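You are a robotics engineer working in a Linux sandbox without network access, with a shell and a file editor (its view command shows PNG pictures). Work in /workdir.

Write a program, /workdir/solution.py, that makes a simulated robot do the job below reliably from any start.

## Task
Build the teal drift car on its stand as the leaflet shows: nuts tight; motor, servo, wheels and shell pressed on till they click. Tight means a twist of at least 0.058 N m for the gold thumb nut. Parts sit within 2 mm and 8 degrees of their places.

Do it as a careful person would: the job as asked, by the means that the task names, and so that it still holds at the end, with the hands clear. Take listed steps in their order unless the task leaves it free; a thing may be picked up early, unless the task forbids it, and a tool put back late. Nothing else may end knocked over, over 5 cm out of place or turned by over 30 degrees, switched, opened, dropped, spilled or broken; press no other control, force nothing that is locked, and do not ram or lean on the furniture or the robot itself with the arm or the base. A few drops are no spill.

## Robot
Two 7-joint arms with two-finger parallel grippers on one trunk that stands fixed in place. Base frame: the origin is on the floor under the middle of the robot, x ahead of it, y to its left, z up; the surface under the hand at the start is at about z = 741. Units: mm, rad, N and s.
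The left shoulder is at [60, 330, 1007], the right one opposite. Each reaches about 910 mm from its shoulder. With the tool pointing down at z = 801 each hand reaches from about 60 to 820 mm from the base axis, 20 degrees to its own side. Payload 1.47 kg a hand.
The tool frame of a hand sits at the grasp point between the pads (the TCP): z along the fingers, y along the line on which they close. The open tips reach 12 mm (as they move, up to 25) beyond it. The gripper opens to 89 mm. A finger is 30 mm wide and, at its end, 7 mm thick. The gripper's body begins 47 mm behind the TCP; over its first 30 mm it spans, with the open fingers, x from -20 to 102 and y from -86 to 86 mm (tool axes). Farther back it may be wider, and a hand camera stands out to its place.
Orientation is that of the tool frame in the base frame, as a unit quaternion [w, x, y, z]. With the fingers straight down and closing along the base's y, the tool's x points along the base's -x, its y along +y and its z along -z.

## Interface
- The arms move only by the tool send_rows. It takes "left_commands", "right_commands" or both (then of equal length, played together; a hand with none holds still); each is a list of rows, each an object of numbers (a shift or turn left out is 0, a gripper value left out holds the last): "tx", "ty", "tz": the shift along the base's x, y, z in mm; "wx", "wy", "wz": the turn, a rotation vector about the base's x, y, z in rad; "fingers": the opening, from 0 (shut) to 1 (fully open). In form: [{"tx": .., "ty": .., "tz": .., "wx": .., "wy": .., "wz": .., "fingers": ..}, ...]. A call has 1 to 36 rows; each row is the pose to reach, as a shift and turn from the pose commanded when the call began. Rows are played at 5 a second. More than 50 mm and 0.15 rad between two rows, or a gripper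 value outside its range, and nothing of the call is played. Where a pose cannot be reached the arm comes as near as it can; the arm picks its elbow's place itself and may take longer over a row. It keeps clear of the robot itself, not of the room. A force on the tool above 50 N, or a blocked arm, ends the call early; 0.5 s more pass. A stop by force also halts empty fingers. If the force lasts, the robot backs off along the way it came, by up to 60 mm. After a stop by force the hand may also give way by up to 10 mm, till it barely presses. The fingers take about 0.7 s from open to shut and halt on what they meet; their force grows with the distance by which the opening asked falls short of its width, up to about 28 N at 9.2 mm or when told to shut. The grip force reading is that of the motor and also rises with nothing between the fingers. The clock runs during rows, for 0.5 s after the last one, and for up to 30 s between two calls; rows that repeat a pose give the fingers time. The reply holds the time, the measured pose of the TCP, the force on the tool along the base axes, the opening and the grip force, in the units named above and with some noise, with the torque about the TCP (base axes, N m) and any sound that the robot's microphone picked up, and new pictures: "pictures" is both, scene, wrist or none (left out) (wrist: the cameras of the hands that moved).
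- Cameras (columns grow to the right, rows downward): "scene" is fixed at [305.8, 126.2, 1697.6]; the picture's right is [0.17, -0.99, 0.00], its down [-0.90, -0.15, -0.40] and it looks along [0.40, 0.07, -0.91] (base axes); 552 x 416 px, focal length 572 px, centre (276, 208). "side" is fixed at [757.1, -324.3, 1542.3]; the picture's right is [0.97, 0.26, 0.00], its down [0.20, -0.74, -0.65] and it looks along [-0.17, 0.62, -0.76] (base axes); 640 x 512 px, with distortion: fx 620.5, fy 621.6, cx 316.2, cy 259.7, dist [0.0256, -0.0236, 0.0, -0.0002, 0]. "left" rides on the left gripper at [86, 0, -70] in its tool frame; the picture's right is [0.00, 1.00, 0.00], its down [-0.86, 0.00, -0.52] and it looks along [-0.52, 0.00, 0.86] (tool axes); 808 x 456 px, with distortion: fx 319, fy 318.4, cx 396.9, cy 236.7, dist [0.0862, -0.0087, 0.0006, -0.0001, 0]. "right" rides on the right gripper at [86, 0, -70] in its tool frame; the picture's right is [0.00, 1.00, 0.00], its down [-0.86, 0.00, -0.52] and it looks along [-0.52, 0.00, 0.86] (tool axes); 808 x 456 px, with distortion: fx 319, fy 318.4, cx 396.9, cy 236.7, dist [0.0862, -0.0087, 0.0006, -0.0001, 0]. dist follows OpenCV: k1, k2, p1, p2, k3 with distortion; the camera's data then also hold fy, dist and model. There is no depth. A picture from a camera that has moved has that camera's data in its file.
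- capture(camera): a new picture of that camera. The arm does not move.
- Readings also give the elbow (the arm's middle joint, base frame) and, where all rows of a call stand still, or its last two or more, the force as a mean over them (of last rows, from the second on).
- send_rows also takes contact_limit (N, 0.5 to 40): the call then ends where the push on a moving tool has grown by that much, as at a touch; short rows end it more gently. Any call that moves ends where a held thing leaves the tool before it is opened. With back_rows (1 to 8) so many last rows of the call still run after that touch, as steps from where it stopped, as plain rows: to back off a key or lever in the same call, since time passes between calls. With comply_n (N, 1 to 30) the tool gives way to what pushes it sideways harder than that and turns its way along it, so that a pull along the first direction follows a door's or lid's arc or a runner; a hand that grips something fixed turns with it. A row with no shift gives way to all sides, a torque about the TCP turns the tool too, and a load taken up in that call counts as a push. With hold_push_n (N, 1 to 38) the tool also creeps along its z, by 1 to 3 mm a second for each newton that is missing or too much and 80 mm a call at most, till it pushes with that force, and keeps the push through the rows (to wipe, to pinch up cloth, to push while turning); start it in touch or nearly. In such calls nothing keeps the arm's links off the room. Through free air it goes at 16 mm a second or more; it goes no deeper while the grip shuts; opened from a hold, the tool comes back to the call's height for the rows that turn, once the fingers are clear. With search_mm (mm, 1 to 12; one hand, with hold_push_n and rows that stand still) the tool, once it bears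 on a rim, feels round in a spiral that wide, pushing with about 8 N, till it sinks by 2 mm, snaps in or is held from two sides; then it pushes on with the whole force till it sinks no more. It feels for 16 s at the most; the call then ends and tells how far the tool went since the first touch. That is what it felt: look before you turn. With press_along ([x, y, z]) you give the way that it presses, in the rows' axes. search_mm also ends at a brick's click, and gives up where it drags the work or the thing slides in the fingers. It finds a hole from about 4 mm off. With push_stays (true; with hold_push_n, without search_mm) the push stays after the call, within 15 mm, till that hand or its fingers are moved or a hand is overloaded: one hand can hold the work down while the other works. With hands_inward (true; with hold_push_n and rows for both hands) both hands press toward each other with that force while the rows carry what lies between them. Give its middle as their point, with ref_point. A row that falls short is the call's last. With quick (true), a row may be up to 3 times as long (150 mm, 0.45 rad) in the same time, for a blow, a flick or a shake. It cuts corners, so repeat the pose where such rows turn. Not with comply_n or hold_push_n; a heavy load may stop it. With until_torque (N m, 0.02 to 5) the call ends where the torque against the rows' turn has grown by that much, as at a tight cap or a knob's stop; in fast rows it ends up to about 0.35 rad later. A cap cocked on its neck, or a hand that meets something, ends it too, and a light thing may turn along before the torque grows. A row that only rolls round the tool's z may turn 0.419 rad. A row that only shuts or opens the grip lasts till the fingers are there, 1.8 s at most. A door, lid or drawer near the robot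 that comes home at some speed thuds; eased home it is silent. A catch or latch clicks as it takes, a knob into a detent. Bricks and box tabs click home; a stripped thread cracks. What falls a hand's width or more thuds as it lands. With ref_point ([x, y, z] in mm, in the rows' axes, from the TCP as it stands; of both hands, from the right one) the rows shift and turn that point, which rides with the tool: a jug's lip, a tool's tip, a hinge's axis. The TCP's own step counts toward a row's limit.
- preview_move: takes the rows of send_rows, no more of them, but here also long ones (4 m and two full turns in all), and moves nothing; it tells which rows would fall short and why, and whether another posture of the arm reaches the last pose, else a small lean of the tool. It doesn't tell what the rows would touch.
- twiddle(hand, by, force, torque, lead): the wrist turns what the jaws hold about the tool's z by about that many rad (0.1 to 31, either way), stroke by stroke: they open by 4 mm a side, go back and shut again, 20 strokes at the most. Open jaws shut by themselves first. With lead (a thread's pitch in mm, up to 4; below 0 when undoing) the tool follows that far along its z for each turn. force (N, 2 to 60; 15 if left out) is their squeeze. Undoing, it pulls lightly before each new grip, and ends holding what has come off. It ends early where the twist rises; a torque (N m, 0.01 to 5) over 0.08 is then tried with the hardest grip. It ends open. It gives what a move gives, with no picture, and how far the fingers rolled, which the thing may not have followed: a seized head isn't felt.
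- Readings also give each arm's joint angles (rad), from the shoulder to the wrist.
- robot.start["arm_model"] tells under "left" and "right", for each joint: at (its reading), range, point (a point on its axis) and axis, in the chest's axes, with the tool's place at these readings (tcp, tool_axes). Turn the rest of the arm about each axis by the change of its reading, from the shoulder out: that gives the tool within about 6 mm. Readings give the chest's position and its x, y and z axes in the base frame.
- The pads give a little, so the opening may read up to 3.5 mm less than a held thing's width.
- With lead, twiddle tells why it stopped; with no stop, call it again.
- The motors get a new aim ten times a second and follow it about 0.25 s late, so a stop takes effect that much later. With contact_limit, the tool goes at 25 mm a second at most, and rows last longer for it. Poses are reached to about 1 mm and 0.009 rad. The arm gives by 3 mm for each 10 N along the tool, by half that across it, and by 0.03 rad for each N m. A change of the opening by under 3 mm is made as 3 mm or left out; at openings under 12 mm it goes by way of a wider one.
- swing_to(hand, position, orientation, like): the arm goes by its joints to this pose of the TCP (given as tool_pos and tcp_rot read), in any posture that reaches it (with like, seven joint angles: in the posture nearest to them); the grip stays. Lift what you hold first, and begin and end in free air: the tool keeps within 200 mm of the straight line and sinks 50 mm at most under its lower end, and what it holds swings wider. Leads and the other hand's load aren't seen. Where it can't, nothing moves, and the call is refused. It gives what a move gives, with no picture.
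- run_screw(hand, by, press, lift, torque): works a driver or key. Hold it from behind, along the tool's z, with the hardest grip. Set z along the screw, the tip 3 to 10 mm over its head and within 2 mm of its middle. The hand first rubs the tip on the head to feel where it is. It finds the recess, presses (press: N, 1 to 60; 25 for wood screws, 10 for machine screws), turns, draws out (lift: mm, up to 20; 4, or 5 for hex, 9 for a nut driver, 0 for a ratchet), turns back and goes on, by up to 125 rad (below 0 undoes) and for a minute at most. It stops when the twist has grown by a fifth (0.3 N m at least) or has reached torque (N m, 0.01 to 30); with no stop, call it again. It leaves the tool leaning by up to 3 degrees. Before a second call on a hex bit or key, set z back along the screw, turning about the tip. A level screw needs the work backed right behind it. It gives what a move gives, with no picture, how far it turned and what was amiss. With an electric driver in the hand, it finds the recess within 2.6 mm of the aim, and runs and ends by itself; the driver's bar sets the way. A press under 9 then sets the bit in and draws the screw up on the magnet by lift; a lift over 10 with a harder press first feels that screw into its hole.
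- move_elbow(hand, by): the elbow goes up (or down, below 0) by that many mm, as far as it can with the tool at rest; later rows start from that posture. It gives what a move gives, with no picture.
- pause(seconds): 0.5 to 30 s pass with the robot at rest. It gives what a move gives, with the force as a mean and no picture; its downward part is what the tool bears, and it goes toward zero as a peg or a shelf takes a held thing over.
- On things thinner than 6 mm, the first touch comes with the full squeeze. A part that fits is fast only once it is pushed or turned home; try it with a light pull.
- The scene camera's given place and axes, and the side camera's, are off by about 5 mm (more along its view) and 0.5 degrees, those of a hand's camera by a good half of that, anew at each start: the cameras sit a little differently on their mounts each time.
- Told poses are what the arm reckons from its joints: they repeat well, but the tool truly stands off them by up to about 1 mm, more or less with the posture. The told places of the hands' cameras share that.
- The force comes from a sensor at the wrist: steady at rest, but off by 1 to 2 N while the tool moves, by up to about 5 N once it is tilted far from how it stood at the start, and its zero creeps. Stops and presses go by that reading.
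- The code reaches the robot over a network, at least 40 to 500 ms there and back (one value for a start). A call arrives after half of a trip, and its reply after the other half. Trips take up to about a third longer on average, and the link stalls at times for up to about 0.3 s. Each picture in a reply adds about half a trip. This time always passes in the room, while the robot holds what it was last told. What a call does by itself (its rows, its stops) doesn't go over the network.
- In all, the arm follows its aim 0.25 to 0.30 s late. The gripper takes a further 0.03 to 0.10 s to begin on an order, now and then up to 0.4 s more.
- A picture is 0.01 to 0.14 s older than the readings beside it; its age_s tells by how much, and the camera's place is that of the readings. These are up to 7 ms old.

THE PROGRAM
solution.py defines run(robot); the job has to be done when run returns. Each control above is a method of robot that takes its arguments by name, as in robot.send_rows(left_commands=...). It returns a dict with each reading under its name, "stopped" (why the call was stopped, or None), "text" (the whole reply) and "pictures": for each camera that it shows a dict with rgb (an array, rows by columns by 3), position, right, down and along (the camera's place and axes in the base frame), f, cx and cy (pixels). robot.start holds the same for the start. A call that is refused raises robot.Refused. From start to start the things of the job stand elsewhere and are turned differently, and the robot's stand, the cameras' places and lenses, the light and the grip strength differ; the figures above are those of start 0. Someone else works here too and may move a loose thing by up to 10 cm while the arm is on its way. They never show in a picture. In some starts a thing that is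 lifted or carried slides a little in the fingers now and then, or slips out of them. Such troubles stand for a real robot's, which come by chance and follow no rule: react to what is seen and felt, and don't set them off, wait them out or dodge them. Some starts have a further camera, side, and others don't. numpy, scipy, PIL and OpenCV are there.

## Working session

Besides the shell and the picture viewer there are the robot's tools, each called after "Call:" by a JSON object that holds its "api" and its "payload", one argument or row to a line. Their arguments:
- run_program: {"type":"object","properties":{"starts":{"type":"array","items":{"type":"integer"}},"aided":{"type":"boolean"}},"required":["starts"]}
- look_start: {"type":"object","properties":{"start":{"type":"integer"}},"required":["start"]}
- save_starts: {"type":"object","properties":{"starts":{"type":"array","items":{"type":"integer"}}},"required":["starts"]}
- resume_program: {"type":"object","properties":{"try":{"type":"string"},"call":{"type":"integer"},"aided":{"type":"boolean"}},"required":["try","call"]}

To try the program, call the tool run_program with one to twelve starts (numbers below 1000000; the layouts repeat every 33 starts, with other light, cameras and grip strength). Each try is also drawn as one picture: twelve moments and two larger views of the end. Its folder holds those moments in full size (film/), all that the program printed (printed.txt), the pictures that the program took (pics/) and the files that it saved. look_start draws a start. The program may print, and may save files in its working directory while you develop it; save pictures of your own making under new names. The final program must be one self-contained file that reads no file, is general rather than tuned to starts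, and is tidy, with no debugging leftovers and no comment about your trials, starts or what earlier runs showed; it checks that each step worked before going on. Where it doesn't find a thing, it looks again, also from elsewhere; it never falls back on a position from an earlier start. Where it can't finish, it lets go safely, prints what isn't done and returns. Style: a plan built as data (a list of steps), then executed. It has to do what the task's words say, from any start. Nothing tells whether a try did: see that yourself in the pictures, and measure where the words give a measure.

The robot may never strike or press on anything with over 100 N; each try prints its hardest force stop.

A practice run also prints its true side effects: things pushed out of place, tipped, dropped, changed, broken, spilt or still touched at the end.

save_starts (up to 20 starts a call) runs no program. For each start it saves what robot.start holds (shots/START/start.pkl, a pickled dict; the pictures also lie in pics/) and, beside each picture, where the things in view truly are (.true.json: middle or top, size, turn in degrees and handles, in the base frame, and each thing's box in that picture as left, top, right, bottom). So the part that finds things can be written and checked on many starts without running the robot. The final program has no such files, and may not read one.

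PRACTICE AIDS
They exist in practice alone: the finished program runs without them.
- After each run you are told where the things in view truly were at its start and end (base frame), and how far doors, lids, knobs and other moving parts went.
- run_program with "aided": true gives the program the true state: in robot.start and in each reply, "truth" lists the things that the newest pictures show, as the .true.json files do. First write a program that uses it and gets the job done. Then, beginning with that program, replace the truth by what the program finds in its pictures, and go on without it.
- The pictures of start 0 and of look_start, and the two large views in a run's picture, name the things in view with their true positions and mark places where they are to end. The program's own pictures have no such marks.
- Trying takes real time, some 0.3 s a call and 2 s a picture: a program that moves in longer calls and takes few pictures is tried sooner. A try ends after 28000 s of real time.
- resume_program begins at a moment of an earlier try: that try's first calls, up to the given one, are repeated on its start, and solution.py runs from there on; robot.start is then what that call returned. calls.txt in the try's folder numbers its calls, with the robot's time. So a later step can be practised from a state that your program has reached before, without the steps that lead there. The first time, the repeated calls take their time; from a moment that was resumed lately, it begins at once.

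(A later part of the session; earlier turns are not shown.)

View /workdir/v/m.png

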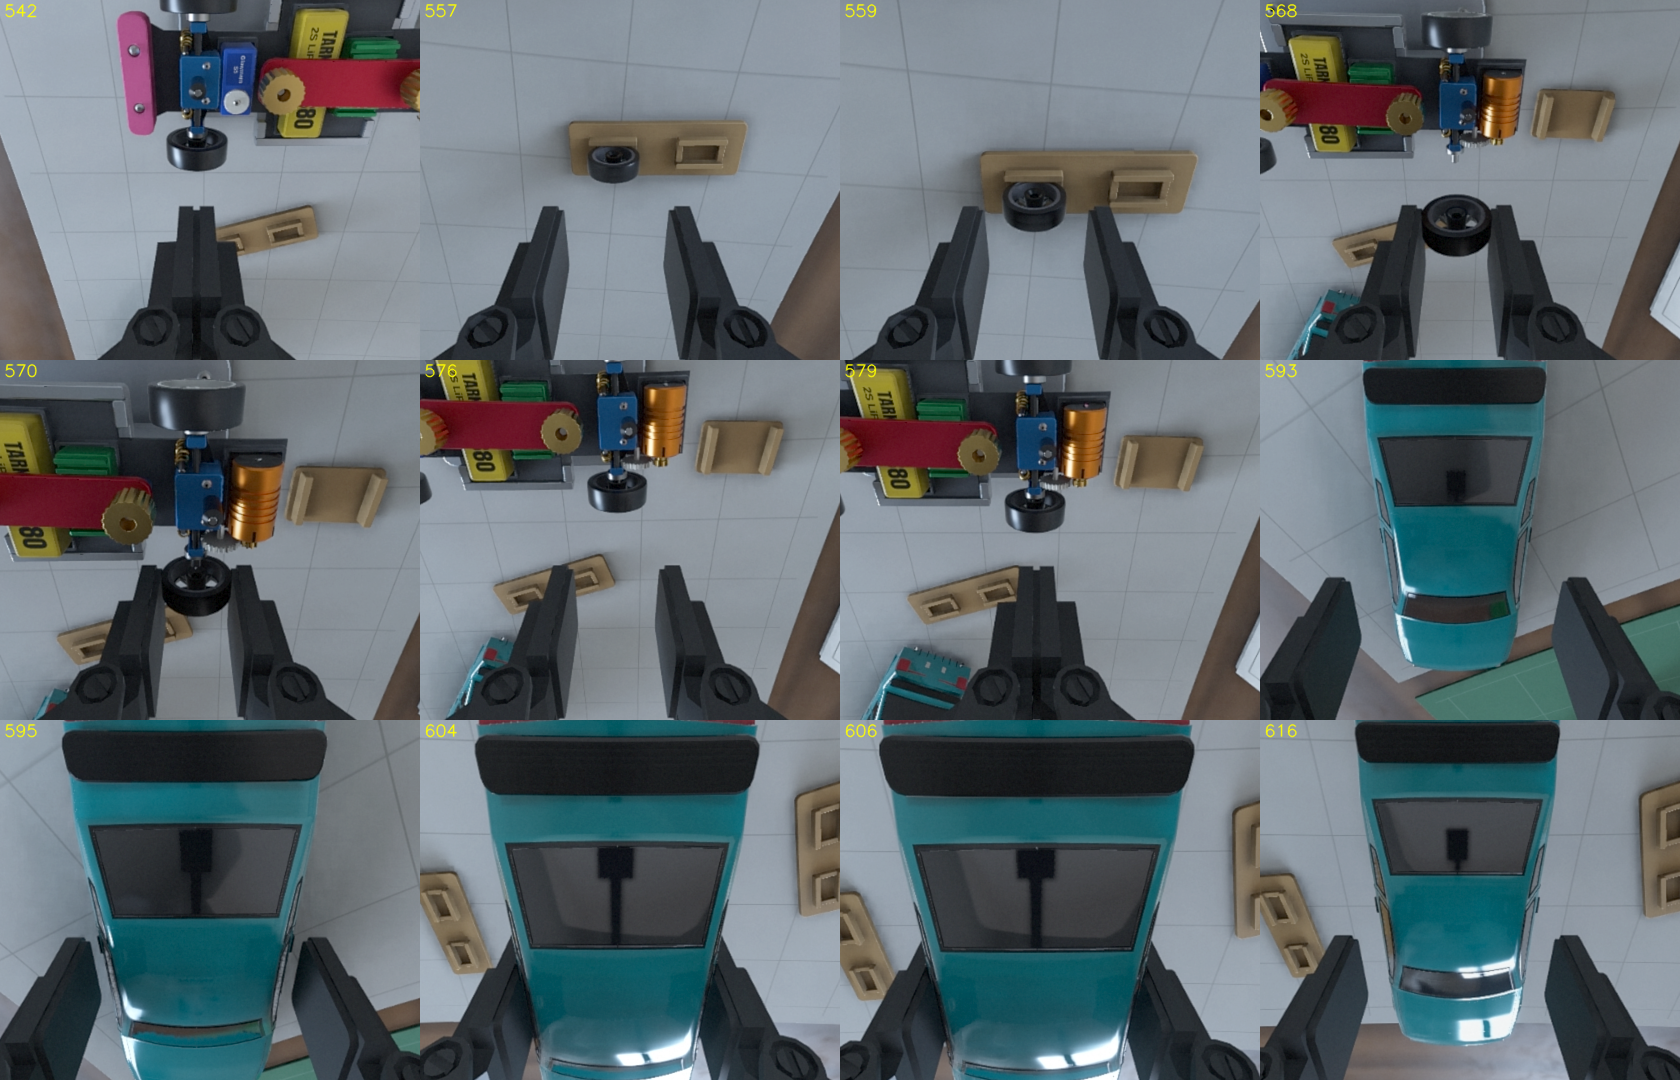

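```bash
cd /workdir && wc -l src/*.py && cat src/h_steps.py
```

```text
   212 src/a_geom.py
   179 src/b_view.py
    60 src/c_calib.py
   193 src/d_kit.py
   258 src/e_arm.py
   529 src/f_plan.py
   269 src/g_find.py
   671 src/h_steps.py
  2371 total


# ---------------------------------------------------------------- looking round

def sight(eye, target, right):
    """The tool's pose that puts its camera at the eye, looking at the target."""
    along = unit(np.subtract(target, eye))
    right = unit(right - along * (right @ along))
    return pose(eye, np.array([right, np.cross(along, right), along]).T) @ inv(CAMERA)


TABLE_SIGHTS = [sight((-130, 140, 215), (-155, 140, -55), -Y), sight((40, 130, 225), (40, 130, -55), -Y),
                sight((30, -130, 225), (30, -130, -55), -Y), sight((-130, -140, 215), (-155, -140, -55), -Y)]
CAR_SIGHTS = [sight((0, 75, 125), (0, 0, 0), X), sight((0, -75, 125), (0, 0, 0), -X)]
FURTHER_SIGHTS = [sight((-100, -250, 215), (-100, -280, -55), -Y), sight((-230, 0, 200), (-260, 0, -55), -Y),
                  sight((-170, 0, 130), (-60, 0, -55), -Y), sight((90, 220, 200), (170, 260, -55), -Y),
                  sight((110, 0, 190), (130, 0, -55), -Y), sight((40, -170, 200), (160, -240, -55), -Y)]
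RIGHT_SIGHTS = [sight((-120, -200, 150), (-120, -200, -55), -Y), sight((-60, -200, 120), (-60, -240, -55), X),
                sight((-60, -270, 120), (-60, -200, -55), -X)]
STOCK = {SHELL: 1, DECK: 1, RACK: 2, REST: 1, BATTERY: 1, BUMPER: 1, CONTROLLER: 1, SERVO: 1, MOTOR: 1,
         NUT: 2, WHEEL: 4}


class Scout:
    """Moves the arms through the room, and keeps the room up to date from what they see."""

    def __init__(self, robot):
        self.robot, self.room, self.fallen = robot, None, set()
        self.arms = self.left, self.right = Arm(robot, 'left'), Arm(robot, 'right')

    def travel(self, arm, goal, joints, attempts=3):
        """Swings an arm to a pose; with a load, a short way at a time. Without a way, it tries from higher up."""
        try:
            for frame, posture in route(arm, self.room, goal, joints):
                places = arm.model.forward(np.linspace(arm.joints, posture, 9))[0][:, :3, 3]
                pieces = int(np.linalg.norm(np.diff(places, axis=0), axis=1).sum() // 70) + 1 if arm.load else 1
                postures = np.linspace(arm.joints, posture, pieces + 1)[1:]
                for piece in zip([*arm.model.forward(postures)[0][:-1], frame], postures):
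                    arm.swing(*piece)
        except NoWay:
            note('  NOWAY', sys.exc_info()[1], arm.joints, joints)  # DEV
            if attempts == 1:
                raise
            self.rise(arm)
            self.travel(arm, goal, joints, attempts - 1)

    def stops(self, arm, tools):
        """Those of the poses in which the arm can be, each with its posture."""
        costs, postures = arm_costs(arm, self.room, np.array(tools), np.array(tools))
        return [(tool, posture) for tool, posture, cost in zip(tools, postures, costs) if np.isfinite(cost)]

    def park(self, arm):
        place = (330, -540, 1020) if arm is self.right else (400, self.room.car[1, 3] + 150, 1000)
        if np.linalg.norm(arm.tool[:3, 3] - place) > 10:
            for stop in self.stops(arm, [pose(place, FINGERS_DOWN)]):
                self.travel(arm, *stop)

    def rise(self, arm):
        if arm.tool[2, 3] < self.room.car[2, 3] + 70:
            arm.move(shifted(arm.tool, 30 * Z), speed=40, contact_limit=8)

    def pictures(self, arm, stops):
        """A picture from each of the stops that the arm gets to."""
        views = []
        if stops and not arm.load and arm.opening < WIDEST:
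            arm.grip(WIDEST)
        for stop in stops:
            with suppress(NoWay):
                self.travel(arm, *stop)
                views.append(arm.look())
        return views

    def look_from(self, arm, sights):
        """Pictures from sights that are given from the car."""
        tools = [shifted(tool, self.room.car[:3, 3]) for tool in sights]
        return self.pictures(arm, self.stops(arm, tools)) if tools else []

    def calibrate(self, arm, sights):
        views = self.look_from(arm, sights)
        arm.mount, level, count = calibrate(views, self.room.level)
        if count < 200:
            raise Trouble('the grid of the mat does not show')
        for view in views:
            view.frame = view.told @ arm.mount
        arm.calibrated = True
        note('calibrated', arm.hand, step_between(np.eye(4), arm.mount), level, count, len(views))  # DEV
        return views, level

    def make_ready(self, arm):
        """Takes the other arm out of the way, and gets to know this one's camera."""
        self.park(self.left if arm is self.right else self.right)
        if not arm.calibrated:
            self.calibrate(arm, RIGHT_SIGHTS)

    def look_round(self, place, size):
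        """Pictures of a place from close by and from all round, by the arm that is better placed for it."""
        plans = {arm: viewpoints(arm, self.room, place, size) for arm in self.arms}
        arm = min(plans, key=lambda arm: plans[arm][0] + 10 * (arm is self.right))
        self.make_ready(arm)
        views = self.pictures(arm, plans[arm][1])
        for view in views: keep(view, 'round', place=place)  # DEV
        self.park(self.right)
        return views

    def find_stand(self):
        """Finds the chassis, first roughly from the fixed camera, then from close by."""
        if self.room:
            self.park(self.left)
        scene = View(self.robot.capture(camera='scene')['pictures']['scene'])
        car, _ = find_car([scene], (660, 150, TABLE_LEVEL + Room.STAND_HEIGHT), 180, 3)
        self.room = Room(pose((*car[:2, 3], TABLE_LEVEL + Room.STAND_HEIGHT)))
        self.park(self.right)
        views, level = self.calibrate(self.left, TABLE_SIGHTS + CAR_SIGHTS)
        car, _ = find_car(views, (*car[:2, 3], level + Room.STAND_HEIGHT), 45, 1)
        car, share = max((fit_edges(views[-2:], CHASSIS.shape, shifted(car, (x, y, 0)), (1, 1, 1, 0.5, 0.5, 1),
                                    reaches=(4, 3, 2, 1.5, 1.2))
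                          for x in (-2.5, 0, 2.5) for y in (-5, -2.5, 0, 2.5, 5)),
                         key=lambda fit: fit[1])
        note('car', fmt(car), share)  # DEV
        if share < 0.5:
            raise Trouble('the chassis is not found')
        self.room.car, self.room.level = car, level
        self.take_stock(views)

    def take_stock(self, views=None):
        """Finds all that is not yet on the car. Where something is missing, it looks again from elsewhere."""
        room, examined = self.room, []
        views = views or self.look_from(self.left, TABLE_SIGHTS + CAR_SIGHTS)
        for sights in ([], FURTHER_SIGHTS):
            views += self.look_from(self.left, sights)
            room.things = [thing for thing in room.things if thing.seat or thing is self.left.load]
            for kind, count in STOCK.items():
                for thing in find_lying(room, kind, views, count - room.count(kind)):
                    room.things.append(thing)
                    if kind is RACK:
                        room.things += find_in_rack(room, thing, views)
                    elif kind is DECK and thing.frame[2, 3] > room.level + 6:
                        thing.support = Thing(REST, shifted(thing.frame, -DECK.rests[1][:3, 3]), list(views))
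                        room.things.append(thing.support)
                    elif kind is WHEEL:
                        self.fallen.add(WHEEL)
            for kind in STOCK:
                if kind in self.fallen or (sights and kind.grips and room.count(kind) < STOCK[kind]):
                    self.find_strays(kind, views, examined)
            note_stock(self, views)  # DEV
            if all(room.count(kind) >= count for kind, count in STOCK.items() if kind.grips):
                return

    def find_strays(self, kind, views, examined):
        """Looks from all round at the parts of a kind that may lie anyhow, then at places where a missing one may be.

        `examined` keeps the places looked at with their pictures, for the next call.
        """
        room = self.room

        def examine(place):
            near = next((near for at, near in examined if np.linalg.norm(at - place) < 10), None)
            if near is None:
                near = self.look_round(place, kind.size)
                examined.append((place, near))
            found = find_fallen(room, kind, near, place) if near else (None, 0)
            note('  examined', kind.name, place, found[0] and fmt(found[0].frame), found[1])  # DEV
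            return found

        for thing in room.loose(kind):
            room.things.remove(thing)
            found, share = examine(thing.middle)
            if share > SURE_EVIDENCE:
                stays = thing.support and evidence(kind, found.views, thing.frame, room.screens()) > 0.85 * share
                room.things.append(thing if stays else found)
            elif not found and kind is not WHEEL:
                room.things.append(thing)
        for place in suspects(room, kind, views)[:4] if room.count(kind) < STOCK[kind] else ():
            if room.count(kind) < STOCK[kind]:
                found, share = examine(place)
                room.things += [found] if share > SURE_EVIDENCE else []

    def shows(self, thing, view):
        note('  shows', evidence(thing.kind, [view], thing.frame, self.room.screens(thing, thing.support)))  # DEV
        screens = self.room.screens(thing, thing.support)
        return thing.hollow_up or evidence(thing.kind, [view], thing.frame, screens) > LEAST_EVIDENCE / 2

    def confirm(self, thing, view):
        """Checks from close by that a thing lies where it was seen, and which way round."""
        room, kind, support = self.room, thing.kind, thing.support
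        screens = room.screens(thing, support)
        if not self.shows(thing, view):
            raise Trouble(f'the {kind.name} is not where it was')
        views = thing.views = thing.views + [view]
        if kind is WHEEL and support:
            before = support.frame
            support.frame = settle(room, RACK, support.views + [view], before, room.screens(support), 2)
            for wheel in room.things:
                if wheel.support is support:
                    wheel.frame = support.frame @ inv(before) @ wheel.frame
        elif not thing.hollow_up:
            about, starts = pose(thing.middle), [thing.frame]
            if kind.spins == 1 and kind not in self.fallen:
                starts.append(about @ pose(turn=Z * np.pi) @ inv(about) @ thing.frame)
            options = [settle(room, kind, views, frame, screens, 2.5) for frame in starts]
            note('  options', [round(evidence(kind, [view], frame, screens), 2) for frame in options])  # DEV
            thing.frame = max(options, key=lambda frame: evidence(kind, [view], frame, screens))
            search = Search(kind, [view], screens, thing.middle[2])
            turned = [about @ pose(turn=Z * yaw * DEG) @ inv(about) @ starts[0] for yaw in (0, -6, 6)]
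            afresh = settle(room, kind, [view], search.guesses(view, turned, 1)[0], screens, 2.5)
            note('  afresh', search.score(afresh)[1], search.score(thing.frame)[1], *kind.apart(afresh, thing.frame))  # DEV
            if search.score(afresh)[1] > search.score(thing.frame)[1] + 0.12:
                thing.frame, thing.views = afresh, [view]
            if support:
                support.frame = shifted(thing.frame, -DECK.rests[1][:3, 3])
        if kind is WHEEL and spokes_side(views, thing.frame, screens) < -0.03:
            thing.frame = thing.frame @ OVER

    def refit_car(self, *views):
        """The chassis as it shows in these views; it has some play on its stand."""
        load = self.left.load
        screens = [(thing.kind.shape, thing.frame) for thing in self.room.things if thing.seat]
        screens += [(load.kind.shape, views[0].tool @ load.held)] if load else []
        car, share = fit_edges(views, CHASSIS.shape, self.room.car, (0.5, 0.5, 0.3, 0.2, 0.2, 0.7), screens,
                               (4, 3, 2, 1.5))
        note('  car', step_between(self.room.car, car), share)  # DEV
        return car if share > 0.4 else self.room.car


# ---------------------------------------------------------------- handling parts

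IN_HAND, SLID = (0.25, 0.5, 2, 0.5, 1, 0.8), (0.3, 0.5, 2, 0.5, 6, 0.8)
PROBES = [(0, 0), (1.2, 0), (-1.2, 0), (0, 1.2), (0, -1.2), (2.4, 0), (-2.4, 0),
          (1.4, 1.4), (-1.4, -1.4), (1.4, -1.4), (-1.4, 1.4), (0, 0)]


def squared(held, grip):
    """The pose that a thing takes between the pads: in their middle, its faces flat on them."""
    across, middle = held[:3, grip.axis], grip.face.mean(0)
    turn = rot(np.cross(across, Y * np.sign(across[1]))) @ held[:3, :3]
    return pose(apply(held, middle) * [1, 0, 1] - turn @ middle, turn)


def fit_in_hand(view, kind, held):
    """The pose of a held thing: about as it was gripped or, where that shows clearly, slid or turned in the pads."""
    def fit(start, spread, doubt):
        frame, share = fit_edges([view], kind.shape, start, freedoms(held, spread))
        return share / 4 + evidence(kind, [view], frame) - doubt, frame

    down = view.tool[:3, :3] @ (view.tool[2, :3] * [-1, 0, -1])
    fits = [fit(shifted(view.tool @ held, slide * down), spread, 0.08 * (slide > 0) + doubt)
            for slide in (0, 2.5, 5, 7.5) for spread, doubt in ((IN_HAND, 0), (SLID, 0.14))]
    if max(worth for worth, _ in fits) < GOOD_EVIDENCE:
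        search, pivot = Search(kind, [view], [], 0), pose(apply(held, kind.middle))
        starts = [view.tool @ pivot @ pose((x, 0, z), Y * pitch * DEG) @ inv(pivot) @ held
                  for x in (-5, 0, 5) for z in (-4, 0, 4, 8) for pitch in range(-28, 29, 7)]
        fits += [fit(start, SLID, 0.3) for start in sorted(starts, key=lambda start: -search.score(start)[1])[:3]]
    return max(fits, key=lambda fit: fit[0])[1]


class Handler(Scout):
    """Takes parts, lays them down and brings them to their seats."""

    def refit_load(self, arm):
        """Looks how the load sits in the fingers now."""
        thing, view = arm.load, arm.look()
        frame = thing.frame = fit_in_hand(view, thing.kind, thing.held)
        note('  held', (inv(view.tool) @ frame)[:3, 3] - thing.held[:3, 3], rotvec(inv(view.tool) @ frame @ inv(thing.held)) * 100, evidence(thing.kind, [view], frame), arm.width)  # DEV
        keep(view, 'held', kind=thing.kind.name, at=frame, before=view.tool @ thing.held, width=arm.width)  # DEV
        return view, inv(view.tool) @ frame

    def take(self, stance):
        """Takes a thing where it lies. Returns False where a close look calls for another stance."""
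        arm, thing, grip, room = stance.arm, stance.thing, stance.grip, self.room
        note_take(self, stance)  # DEV
        arm.grip(stance.opening)
        self.travel(arm, stance.path[-1], stance.joints)
< truncated lines 283-371 >
...self.travel(arm, path[-1], stance.joints)
        arm.look()
        arm.tare()
        arm.move(path[4], path[3], speed=15, contact_limit=2)
        short = max(arm.tool[2, 3] - path[3][2, 3], 0)
        if short < 3:
            arm.move(shifted(path[0], short * Z), speed=20, contact_limit=4)
        note('  shoved', arm.tool[:3, 3], arm.force, arm.stopped and 'stop')  # DEV
        arm.move(*path[3:])

    def fetch(self, seat):
        """Gets a part for the seat into the left hand. One that lies awkwardly is first laid somewhere better."""
        room, moved = self.room, False
        for _ in range(6):
            things = room.loose(seat.kind)
            if not things:
                raise Trouble(f'no {seat.kind.name} is in sight')
            if seat.kind is SHELL and abs(things[0].frame[2, 1]) > 0.6:
                for stance in topples(self.arms, room, things[0])[:1]:
                    self.shove(stance)
                    raise Mishap('the shell lay on its side')
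            if len(room.missed) > 2:
                break
            takes = direct_takes(self.left, room, things, seat)
            moves = None
            if not takes or (takes[0].cost > 4.3 and not moved):
                options = (relocation(self.arms, room, thing, rest, thorough)
                           for thorough in ((False,) if takes else (False, True)) for thing in things
                           for rest in thing.better_rests() + [thing.rest()] * (not moved))
                moves = next(filter(None, options), None)
            if moves and not (takes and takes[0].cost < moves[0].cost + 1.5):
                note(' relocating to', fmt(moves[1].frame), moves[1].cost, takes[0].cost if takes else None)  # DEV
                self.relocate(*moves)
                moved = True
            elif not takes:
                break
            elif self.take(takes[0]):
                return
        room.missed = []
        options = sorted((stance for thing in things for stance in shoves(self.arms, room, thing)),
                         key=lambda stance: stance.cost)
        if options:
            self.shove(next((stance for stance in options[:8] if frees(self.arms, room, stance)), options[0]))
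        raise Mishap(f'the {seat.kind.name} cannot be taken where it lies')

    def feel(self, seat, goal, out):
        """Moves the load in along the way out till it bears. Returns how far out it still is."""
        arm = self.left

        def depth():
            return (arm.tool - goal)[:3, 3] @ out

        arm.tare()
        if not arm.move(shifted(goal, out * (seat.short or -1)), speed=8, contact_limit=3):
            for _ in range(4):
                if depth() < seat.short + 0.5 or arm.force @ out > 0.7 * seat.push:
                    break
                arm.lean(-out * seat.push, goal)
        note('  felt', (arm.tool - goal)[:3, 3], arm.force, arm.sounds)  # DEV
        return depth()

    def insert(self, seat):
        """Brings the load over its seat by sight and into it by feel. Returns the seat's pose and the tool's there."""
        arm, thing, room = self.left, self.left.load, self.room
        options = seat_stances(arm, room, thing, seat, inv(thing.held)[None], np.zeros(1), thing.grip.width, least=-1)
        if not options:
            self.put_down(arm)
            raise Trouble(f'the {thing.kind.name} sits badly in the fingers')
        stance, way, out = options[0], seat.way(room.car), room.car[:3, :3] @ seat.out
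        place = inv(room.car) @ shifted(stance.frame, -out * seat.short)
        self.travel(arm, stance.path[-1], stance.joints)
        for _ in range(2):
            view, held = self.refit_load(arm)
            frame = self.refit_car(view) @ place
            goal = frame @ inv(held)
            arm.move(shifted(goal, way[1]), speed=40)
        thing.held = held
        checkpoint(self, 'over')  # DEV
        doubt = unit(np.cross(out, np.cross(view.eye - frame[:3, 3], out)))
        depths, arm.sounds = [], []
        for along, across in PROBES:
            aim = shifted(goal, along * doubt + across * np.cross(out, doubt))
            if depths:
                arm.move(shifted(arm.tool, out * (seat.entry + 1.5 - depths[-1])), shifted(aim, way[1]), speed=25)
            depths.append(self.feel(seat, aim, out))
            if min(depths) > seat.entry + 3.5:
                break
            if depths[-1] < seat.caught or depths[-1] < np.median(depths) - 1.6 or arm.clicked:
                return room.car @ place, aim
        arm.move(shifted(arm.tool, out * (seat.entry + 2.5 - depths[-1])), stance.path[-1], speed=40)
        raise Trouble(f'the {thing.kind.name} does not find its seat')

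    def inspect(self, thing, proud=0, leeway=1):
        """Checks that a part sits in its seat, or that much above it. One view tells nothing along its line of
        sight; where it leaves doubt, more are taken."""
        kind, room, views = thing.kind, self.room, [self.left.look()]
        for sights in ([], CAR_SIGHTS):
            views += self.look_from(self.left, sights)
            change = self.refit_car(*views) @ inv(room.car)
            frame = change @ thing.frame @ pose(Z * proud)
            screens = [(shape, change @ at) for shape, at in room.screens(thing)]
            found, _ = fit_edges(views, kind.shape, frame, (2, 2, 1.5, 5, 5, 5), screens, (7, 5, 3, 2, 1.5))
            off, ray = apply(found, kind.middle) - apply(frame, kind.middle), unit(views[0].eye - frame[:3, 3])
            distance, angle = np.linalg.norm(off if sights else np.cross(off, ray)), kind.apart(frame, found)[1]
            shown = evidence(kind, views, found, screens)
            note('  inspect', off, round(distance, 2), round(angle / DEG, 1), _, shown)  # DEV
            keep(views[-1], 'inspect', kind=kind.name, at=found, before=frame)  # DEV
            most_distance, most_angle = leeway * np.array((2.5, 8 * DEG) if sights else (1.5, 6 * DEG))
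            if shown > LEAST_EVIDENCE and distance < most_distance and angle < most_angle:
                return
        thing.frame, thing.seat = found, None
        raise Mishap(f'the {kind.name} does not sit right')


# ---------------------------------------------------------------- making parts fast

MOST_PUSH = 32
TWIST = 0.085
THREAD = 0.7
MOST_TURN = 70


class Builder(Handler):
    """Carries out steps."""

    def push_till_click(self, seat, square):
        """Pushes harder and harder till it clicks, then eases off. Returns whether the part stays in.
        A push from the side also holds the car down in its cradle."""
        arm, way = self.left, -unit(self.room.car[:3, :3] @ seat.out + 0.2 * Z)
        for push in range(8, MOST_PUSH + 1, 4):
            if arm.clicked:
                break
            arm.lean(way * push, square)
            note('  push', push, (arm.tool - square)[:3, 3], arm.force, arm.sounds)  # DEV
        for _ in range(2):
            arm.lean(0 * way, square)
            note('  eased', (arm.tool - square)[:3, 3], arm.force, arm.sounds)  # DEV
        return arm.clicked

    def push_home(self, step, goal):
        """Clicks a part home while the fingers hold it."""
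        if not self.push_till_click(step.seat, goal):
            self.left.move(*[shifted(goal, by) for by in step.seat.way(self.room.car)], speed=25)
            raise Trouble(f'the {step.seat.kind.name} does not click')

    def press_home(self, step, thing):
        """Clicks a part home with the shut fingers."""
        arm = self.left
        if arm.clicked:
            return
        options = press_stances(arm, self.room, thing, step.point)
        if not options:
            raise Trouble(f'the {thing.kind.name} cannot be pressed')
        path = options[0].path
        arm.grip(0)
        self.travel(arm, path[-1], options[0].joints)
        path = self.refit_car(arm.look()) @ inv(self.room.car) @ path
        arm.move(path[1])
        arm.tare()
        arm.move(shifted(path[0], -thing.frame[:3, 2]), speed=8, contact_limit=3)
        note('  touch', (arm.tool - path[0])[:3, 3], arm.force, arm.stopped and 'stop')  # DEV
        clicked = self.push_till_click(step.seat, arm.tool)
        arm.move(*path[1:], speed=40)
        if not clicked:
            self.inspect(thing, step.proud, step.leeway)
            raise Trouble(f'the {thing.kind.name} does not click')

    def screw_down(self, step, thing):
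        """Turns a nut, stroke by stroke within the room that the fingers have, till it twice bears the twist."""
        arm, room = self.left, self.room
        options = screw_stances(arm, room, thing, step.seat)
        if not options:
            raise Trouble('the nut cannot be turned')
        stance, low, high = options[0]
        arm.grip(stance.opening)
        self.travel(arm, stance.path[-1], stance.joints)
        goal = self.refit_car(arm.look()) @ inv(room.car) @ stance.path[0]
        note('  rolls', low, high, fmt(stance.grasp))  # DEV
        checkpoint(self, 'screw')  # DEV
        arm.tare()
        if not arm.move(goal, speed=25, contact_limit=5):
            raise Trouble('the hand met something')
        borne = 0
        for _ in range(int(MOST_TURN / max(high - low, 0.3))):
            arm.follow(arm.line(arm.aim, goal @ pose(turn=Z * low), 100, 0.4))
            borne = borne + 1 if arm.twiddle(high - low, TWIST, THREAD) else 0
            note('  stroke', (arm.tool - goal)[:3, 3], self.robot.last['text'].split('fingers rolled')[-1].replace('\n', ' '), arm.sounds)  # DEV
            if borne == 2:
                break
        arm.move(shifted(arm.aim, 35 * Z), speed=40)
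        if borne < 2:
            raise Trouble('the nut does not come tight')
        self.inspect(thing)

    def put_on(self, step):
        """Fetches a part, sets it on its seat and lets go of it."""
        arm, seat = self.left, step.seat
        if not arm.load:
            self.fetch(seat)
        thing = arm.load
        frame, goal = self.insert(seat)
        if step.held:
            step.held(self, step, goal)
        else:
            arm.lean(0 * Z, goal)
        self.let_go(arm, 5)
        thing.seat, thing.frame = seat, frame
        arm.move(shifted(arm.aim, 20 * seat.out), shifted(arm.aim, 20 * seat.out * [1, 1, 0] + 35 * Z), speed=40)
        self.inspect(thing, step.proud, step.leeway)
        return thing

    def seated(self, step):
        """The part that is on the step's seat, if any; one that was given up for lost may turn out to sit there."""
        room, seat = self.room, step.seat
        for thing, share in itertools.product(() if step.held else room.loose(seat.kind), (0, 0.5, 1)):
            distance, angle = seat.kind.apart(thing.frame, room.car @ seat.frame @ pose(share * step.proud * Z))
            if distance < 1.9 * step.leeway and angle < 7 * DEG * step.leeway:
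                thing.seat, thing.frame = seat, room.car @ seat.frame
        return next((thing for thing in room.things if thing.seat is seat), None)

    def recover(self):
        """Gets the hands clear after some trouble, and finds out where everything is now."""
        for arm in self.arms:
            self.rise(arm)
        if self.right.load:
            self.put_down(self.right)
        self.park(self.right)
        if not self.left.load:
            self.take_stock()

    def carry_out(self, step, attempts=8):
        """Does a step and returns whether it worked. After trouble, or a fit that came to nothing, it starts anew."""
        self.left.sounds = []
        for attempt in range(attempts):
            try:
                if not self.room or not self.room.things:
                    self.find_stand()
                elif attempt:
                    self.recover()
                if attempt and attempt % 2 == 0 and self.left.load:
                    self.put_down(self.left)
                thing = self.seated(step) or self.put_on(step)
                if step.after:
                    step.after(self, step, thing)
                return True
            except (Trouble, ValueError, cv2.error) as trouble:
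                print(f'{step.text}: {trouble}')
                if isinstance(trouble, Mishap):
                    self.fallen.add(step.seat.kind)
                note('TROUBLE', trouble)  # DEV
        return False

    def withdraw(self, attempts=3):
        """Lays down what is still held and takes the hands clear."""
        for arm, _ in itertools.product(self.arms, range(attempts)):
            try:
                self.rise(arm)
                if arm.load:
                    self.put_down(arm)
                self.park(arm)
            except Trouble as trouble:
                print(f'withdrawing: {trouble}')


# ---------------------------------------------------------------- the plan

@dataclass
class Step:
    """A step of the leaflet: where its part goes, and what makes it fast while `held` or `after` letting go.
    Till then it stands `proud` of its seat; `point` is where to press it, `leeway` how loosely it may sit."""
    text: str
    seat: Seat
    held: object = None
    after: object = None
    proud: float = 0
    point: tuple = (0, 0, 0)
    leeway: float = 1


def across_car(x):
    return pose((x, 0, FLOOR), -Z * np.pi / 2)


PLAN = [
    Step('press the motor in', Seat(MOTOR, across_car(62.47), 3.5, 2.7),
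         after=Builder.press_home, proud=1.4, point=(0, 0, 15.85)),
    Step('press the servo in', Seat(SERVO, across_car(-32.07), 3.5, 2.7),
         after=Builder.press_home, proud=1.4, point=(2, 0, 14.27)),
    Step('set the speed controller in', Seat(CONTROLLER, across_car(12.9), 3.5, 2)),
    Step('set the battery in', Seat(BATTERY, across_car(-5.6), 3.5, 2)),
    Step('set the bumper on its pins', Seat(BUMPER, across_car(-67.55), 11, 5, push=6)),
    Step('set the top deck on its studs', Seat(DECK, pose((np.mean(STUDS), 0, SHOULDER)), 10, 7.3, short=6, grips=2,
                                               pitches=range(-35, 36, 5), offsets=range(-8, 9, 2), push=3)),
    *[Step(f'tighten the {end} nut', Seat(NUT, pose((x, 0, 15.2)), 8.2, 6.2, push=3),
           after=Builder.screw_down, proud=4.1) for end, x in zip(('front', 'rear'), STUDS)],
    *[Step(f'press the {end} {side} wheel on',
           Seat(WHEEL, pose((x, s * 26, AXLE_Z), -s * X * np.pi / 2), 6, 3.4, out=s * Y, pitches=range(-130, 131, 10),
                offsets=(0, -4, 4, -8, 8, -12, 12), push=7),
           after=Builder.press_home, proud=1, point=(0, 0, 4.25), leeway=2)
      for side, s in (('right', 1), ('left', -1)) for end, x in zip(('front', 'rear'), AXLES)],
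    Step('press the shell on', Seat(SHELL, pose((-2.1, 0, 4)), 14, 6, offsets=(0, -8, 8)),
         held=Builder.push_home, leeway=2)]


def run(robot):
    builder, left_to_do = Builder(robot), list(PLAN)
    while left_to_do and builder.carry_out(left_to_do[0]):
        left_to_do.pop(0)
    builder.withdraw()
    for step in left_to_do:
        print(f'not done: {step.text}')
```

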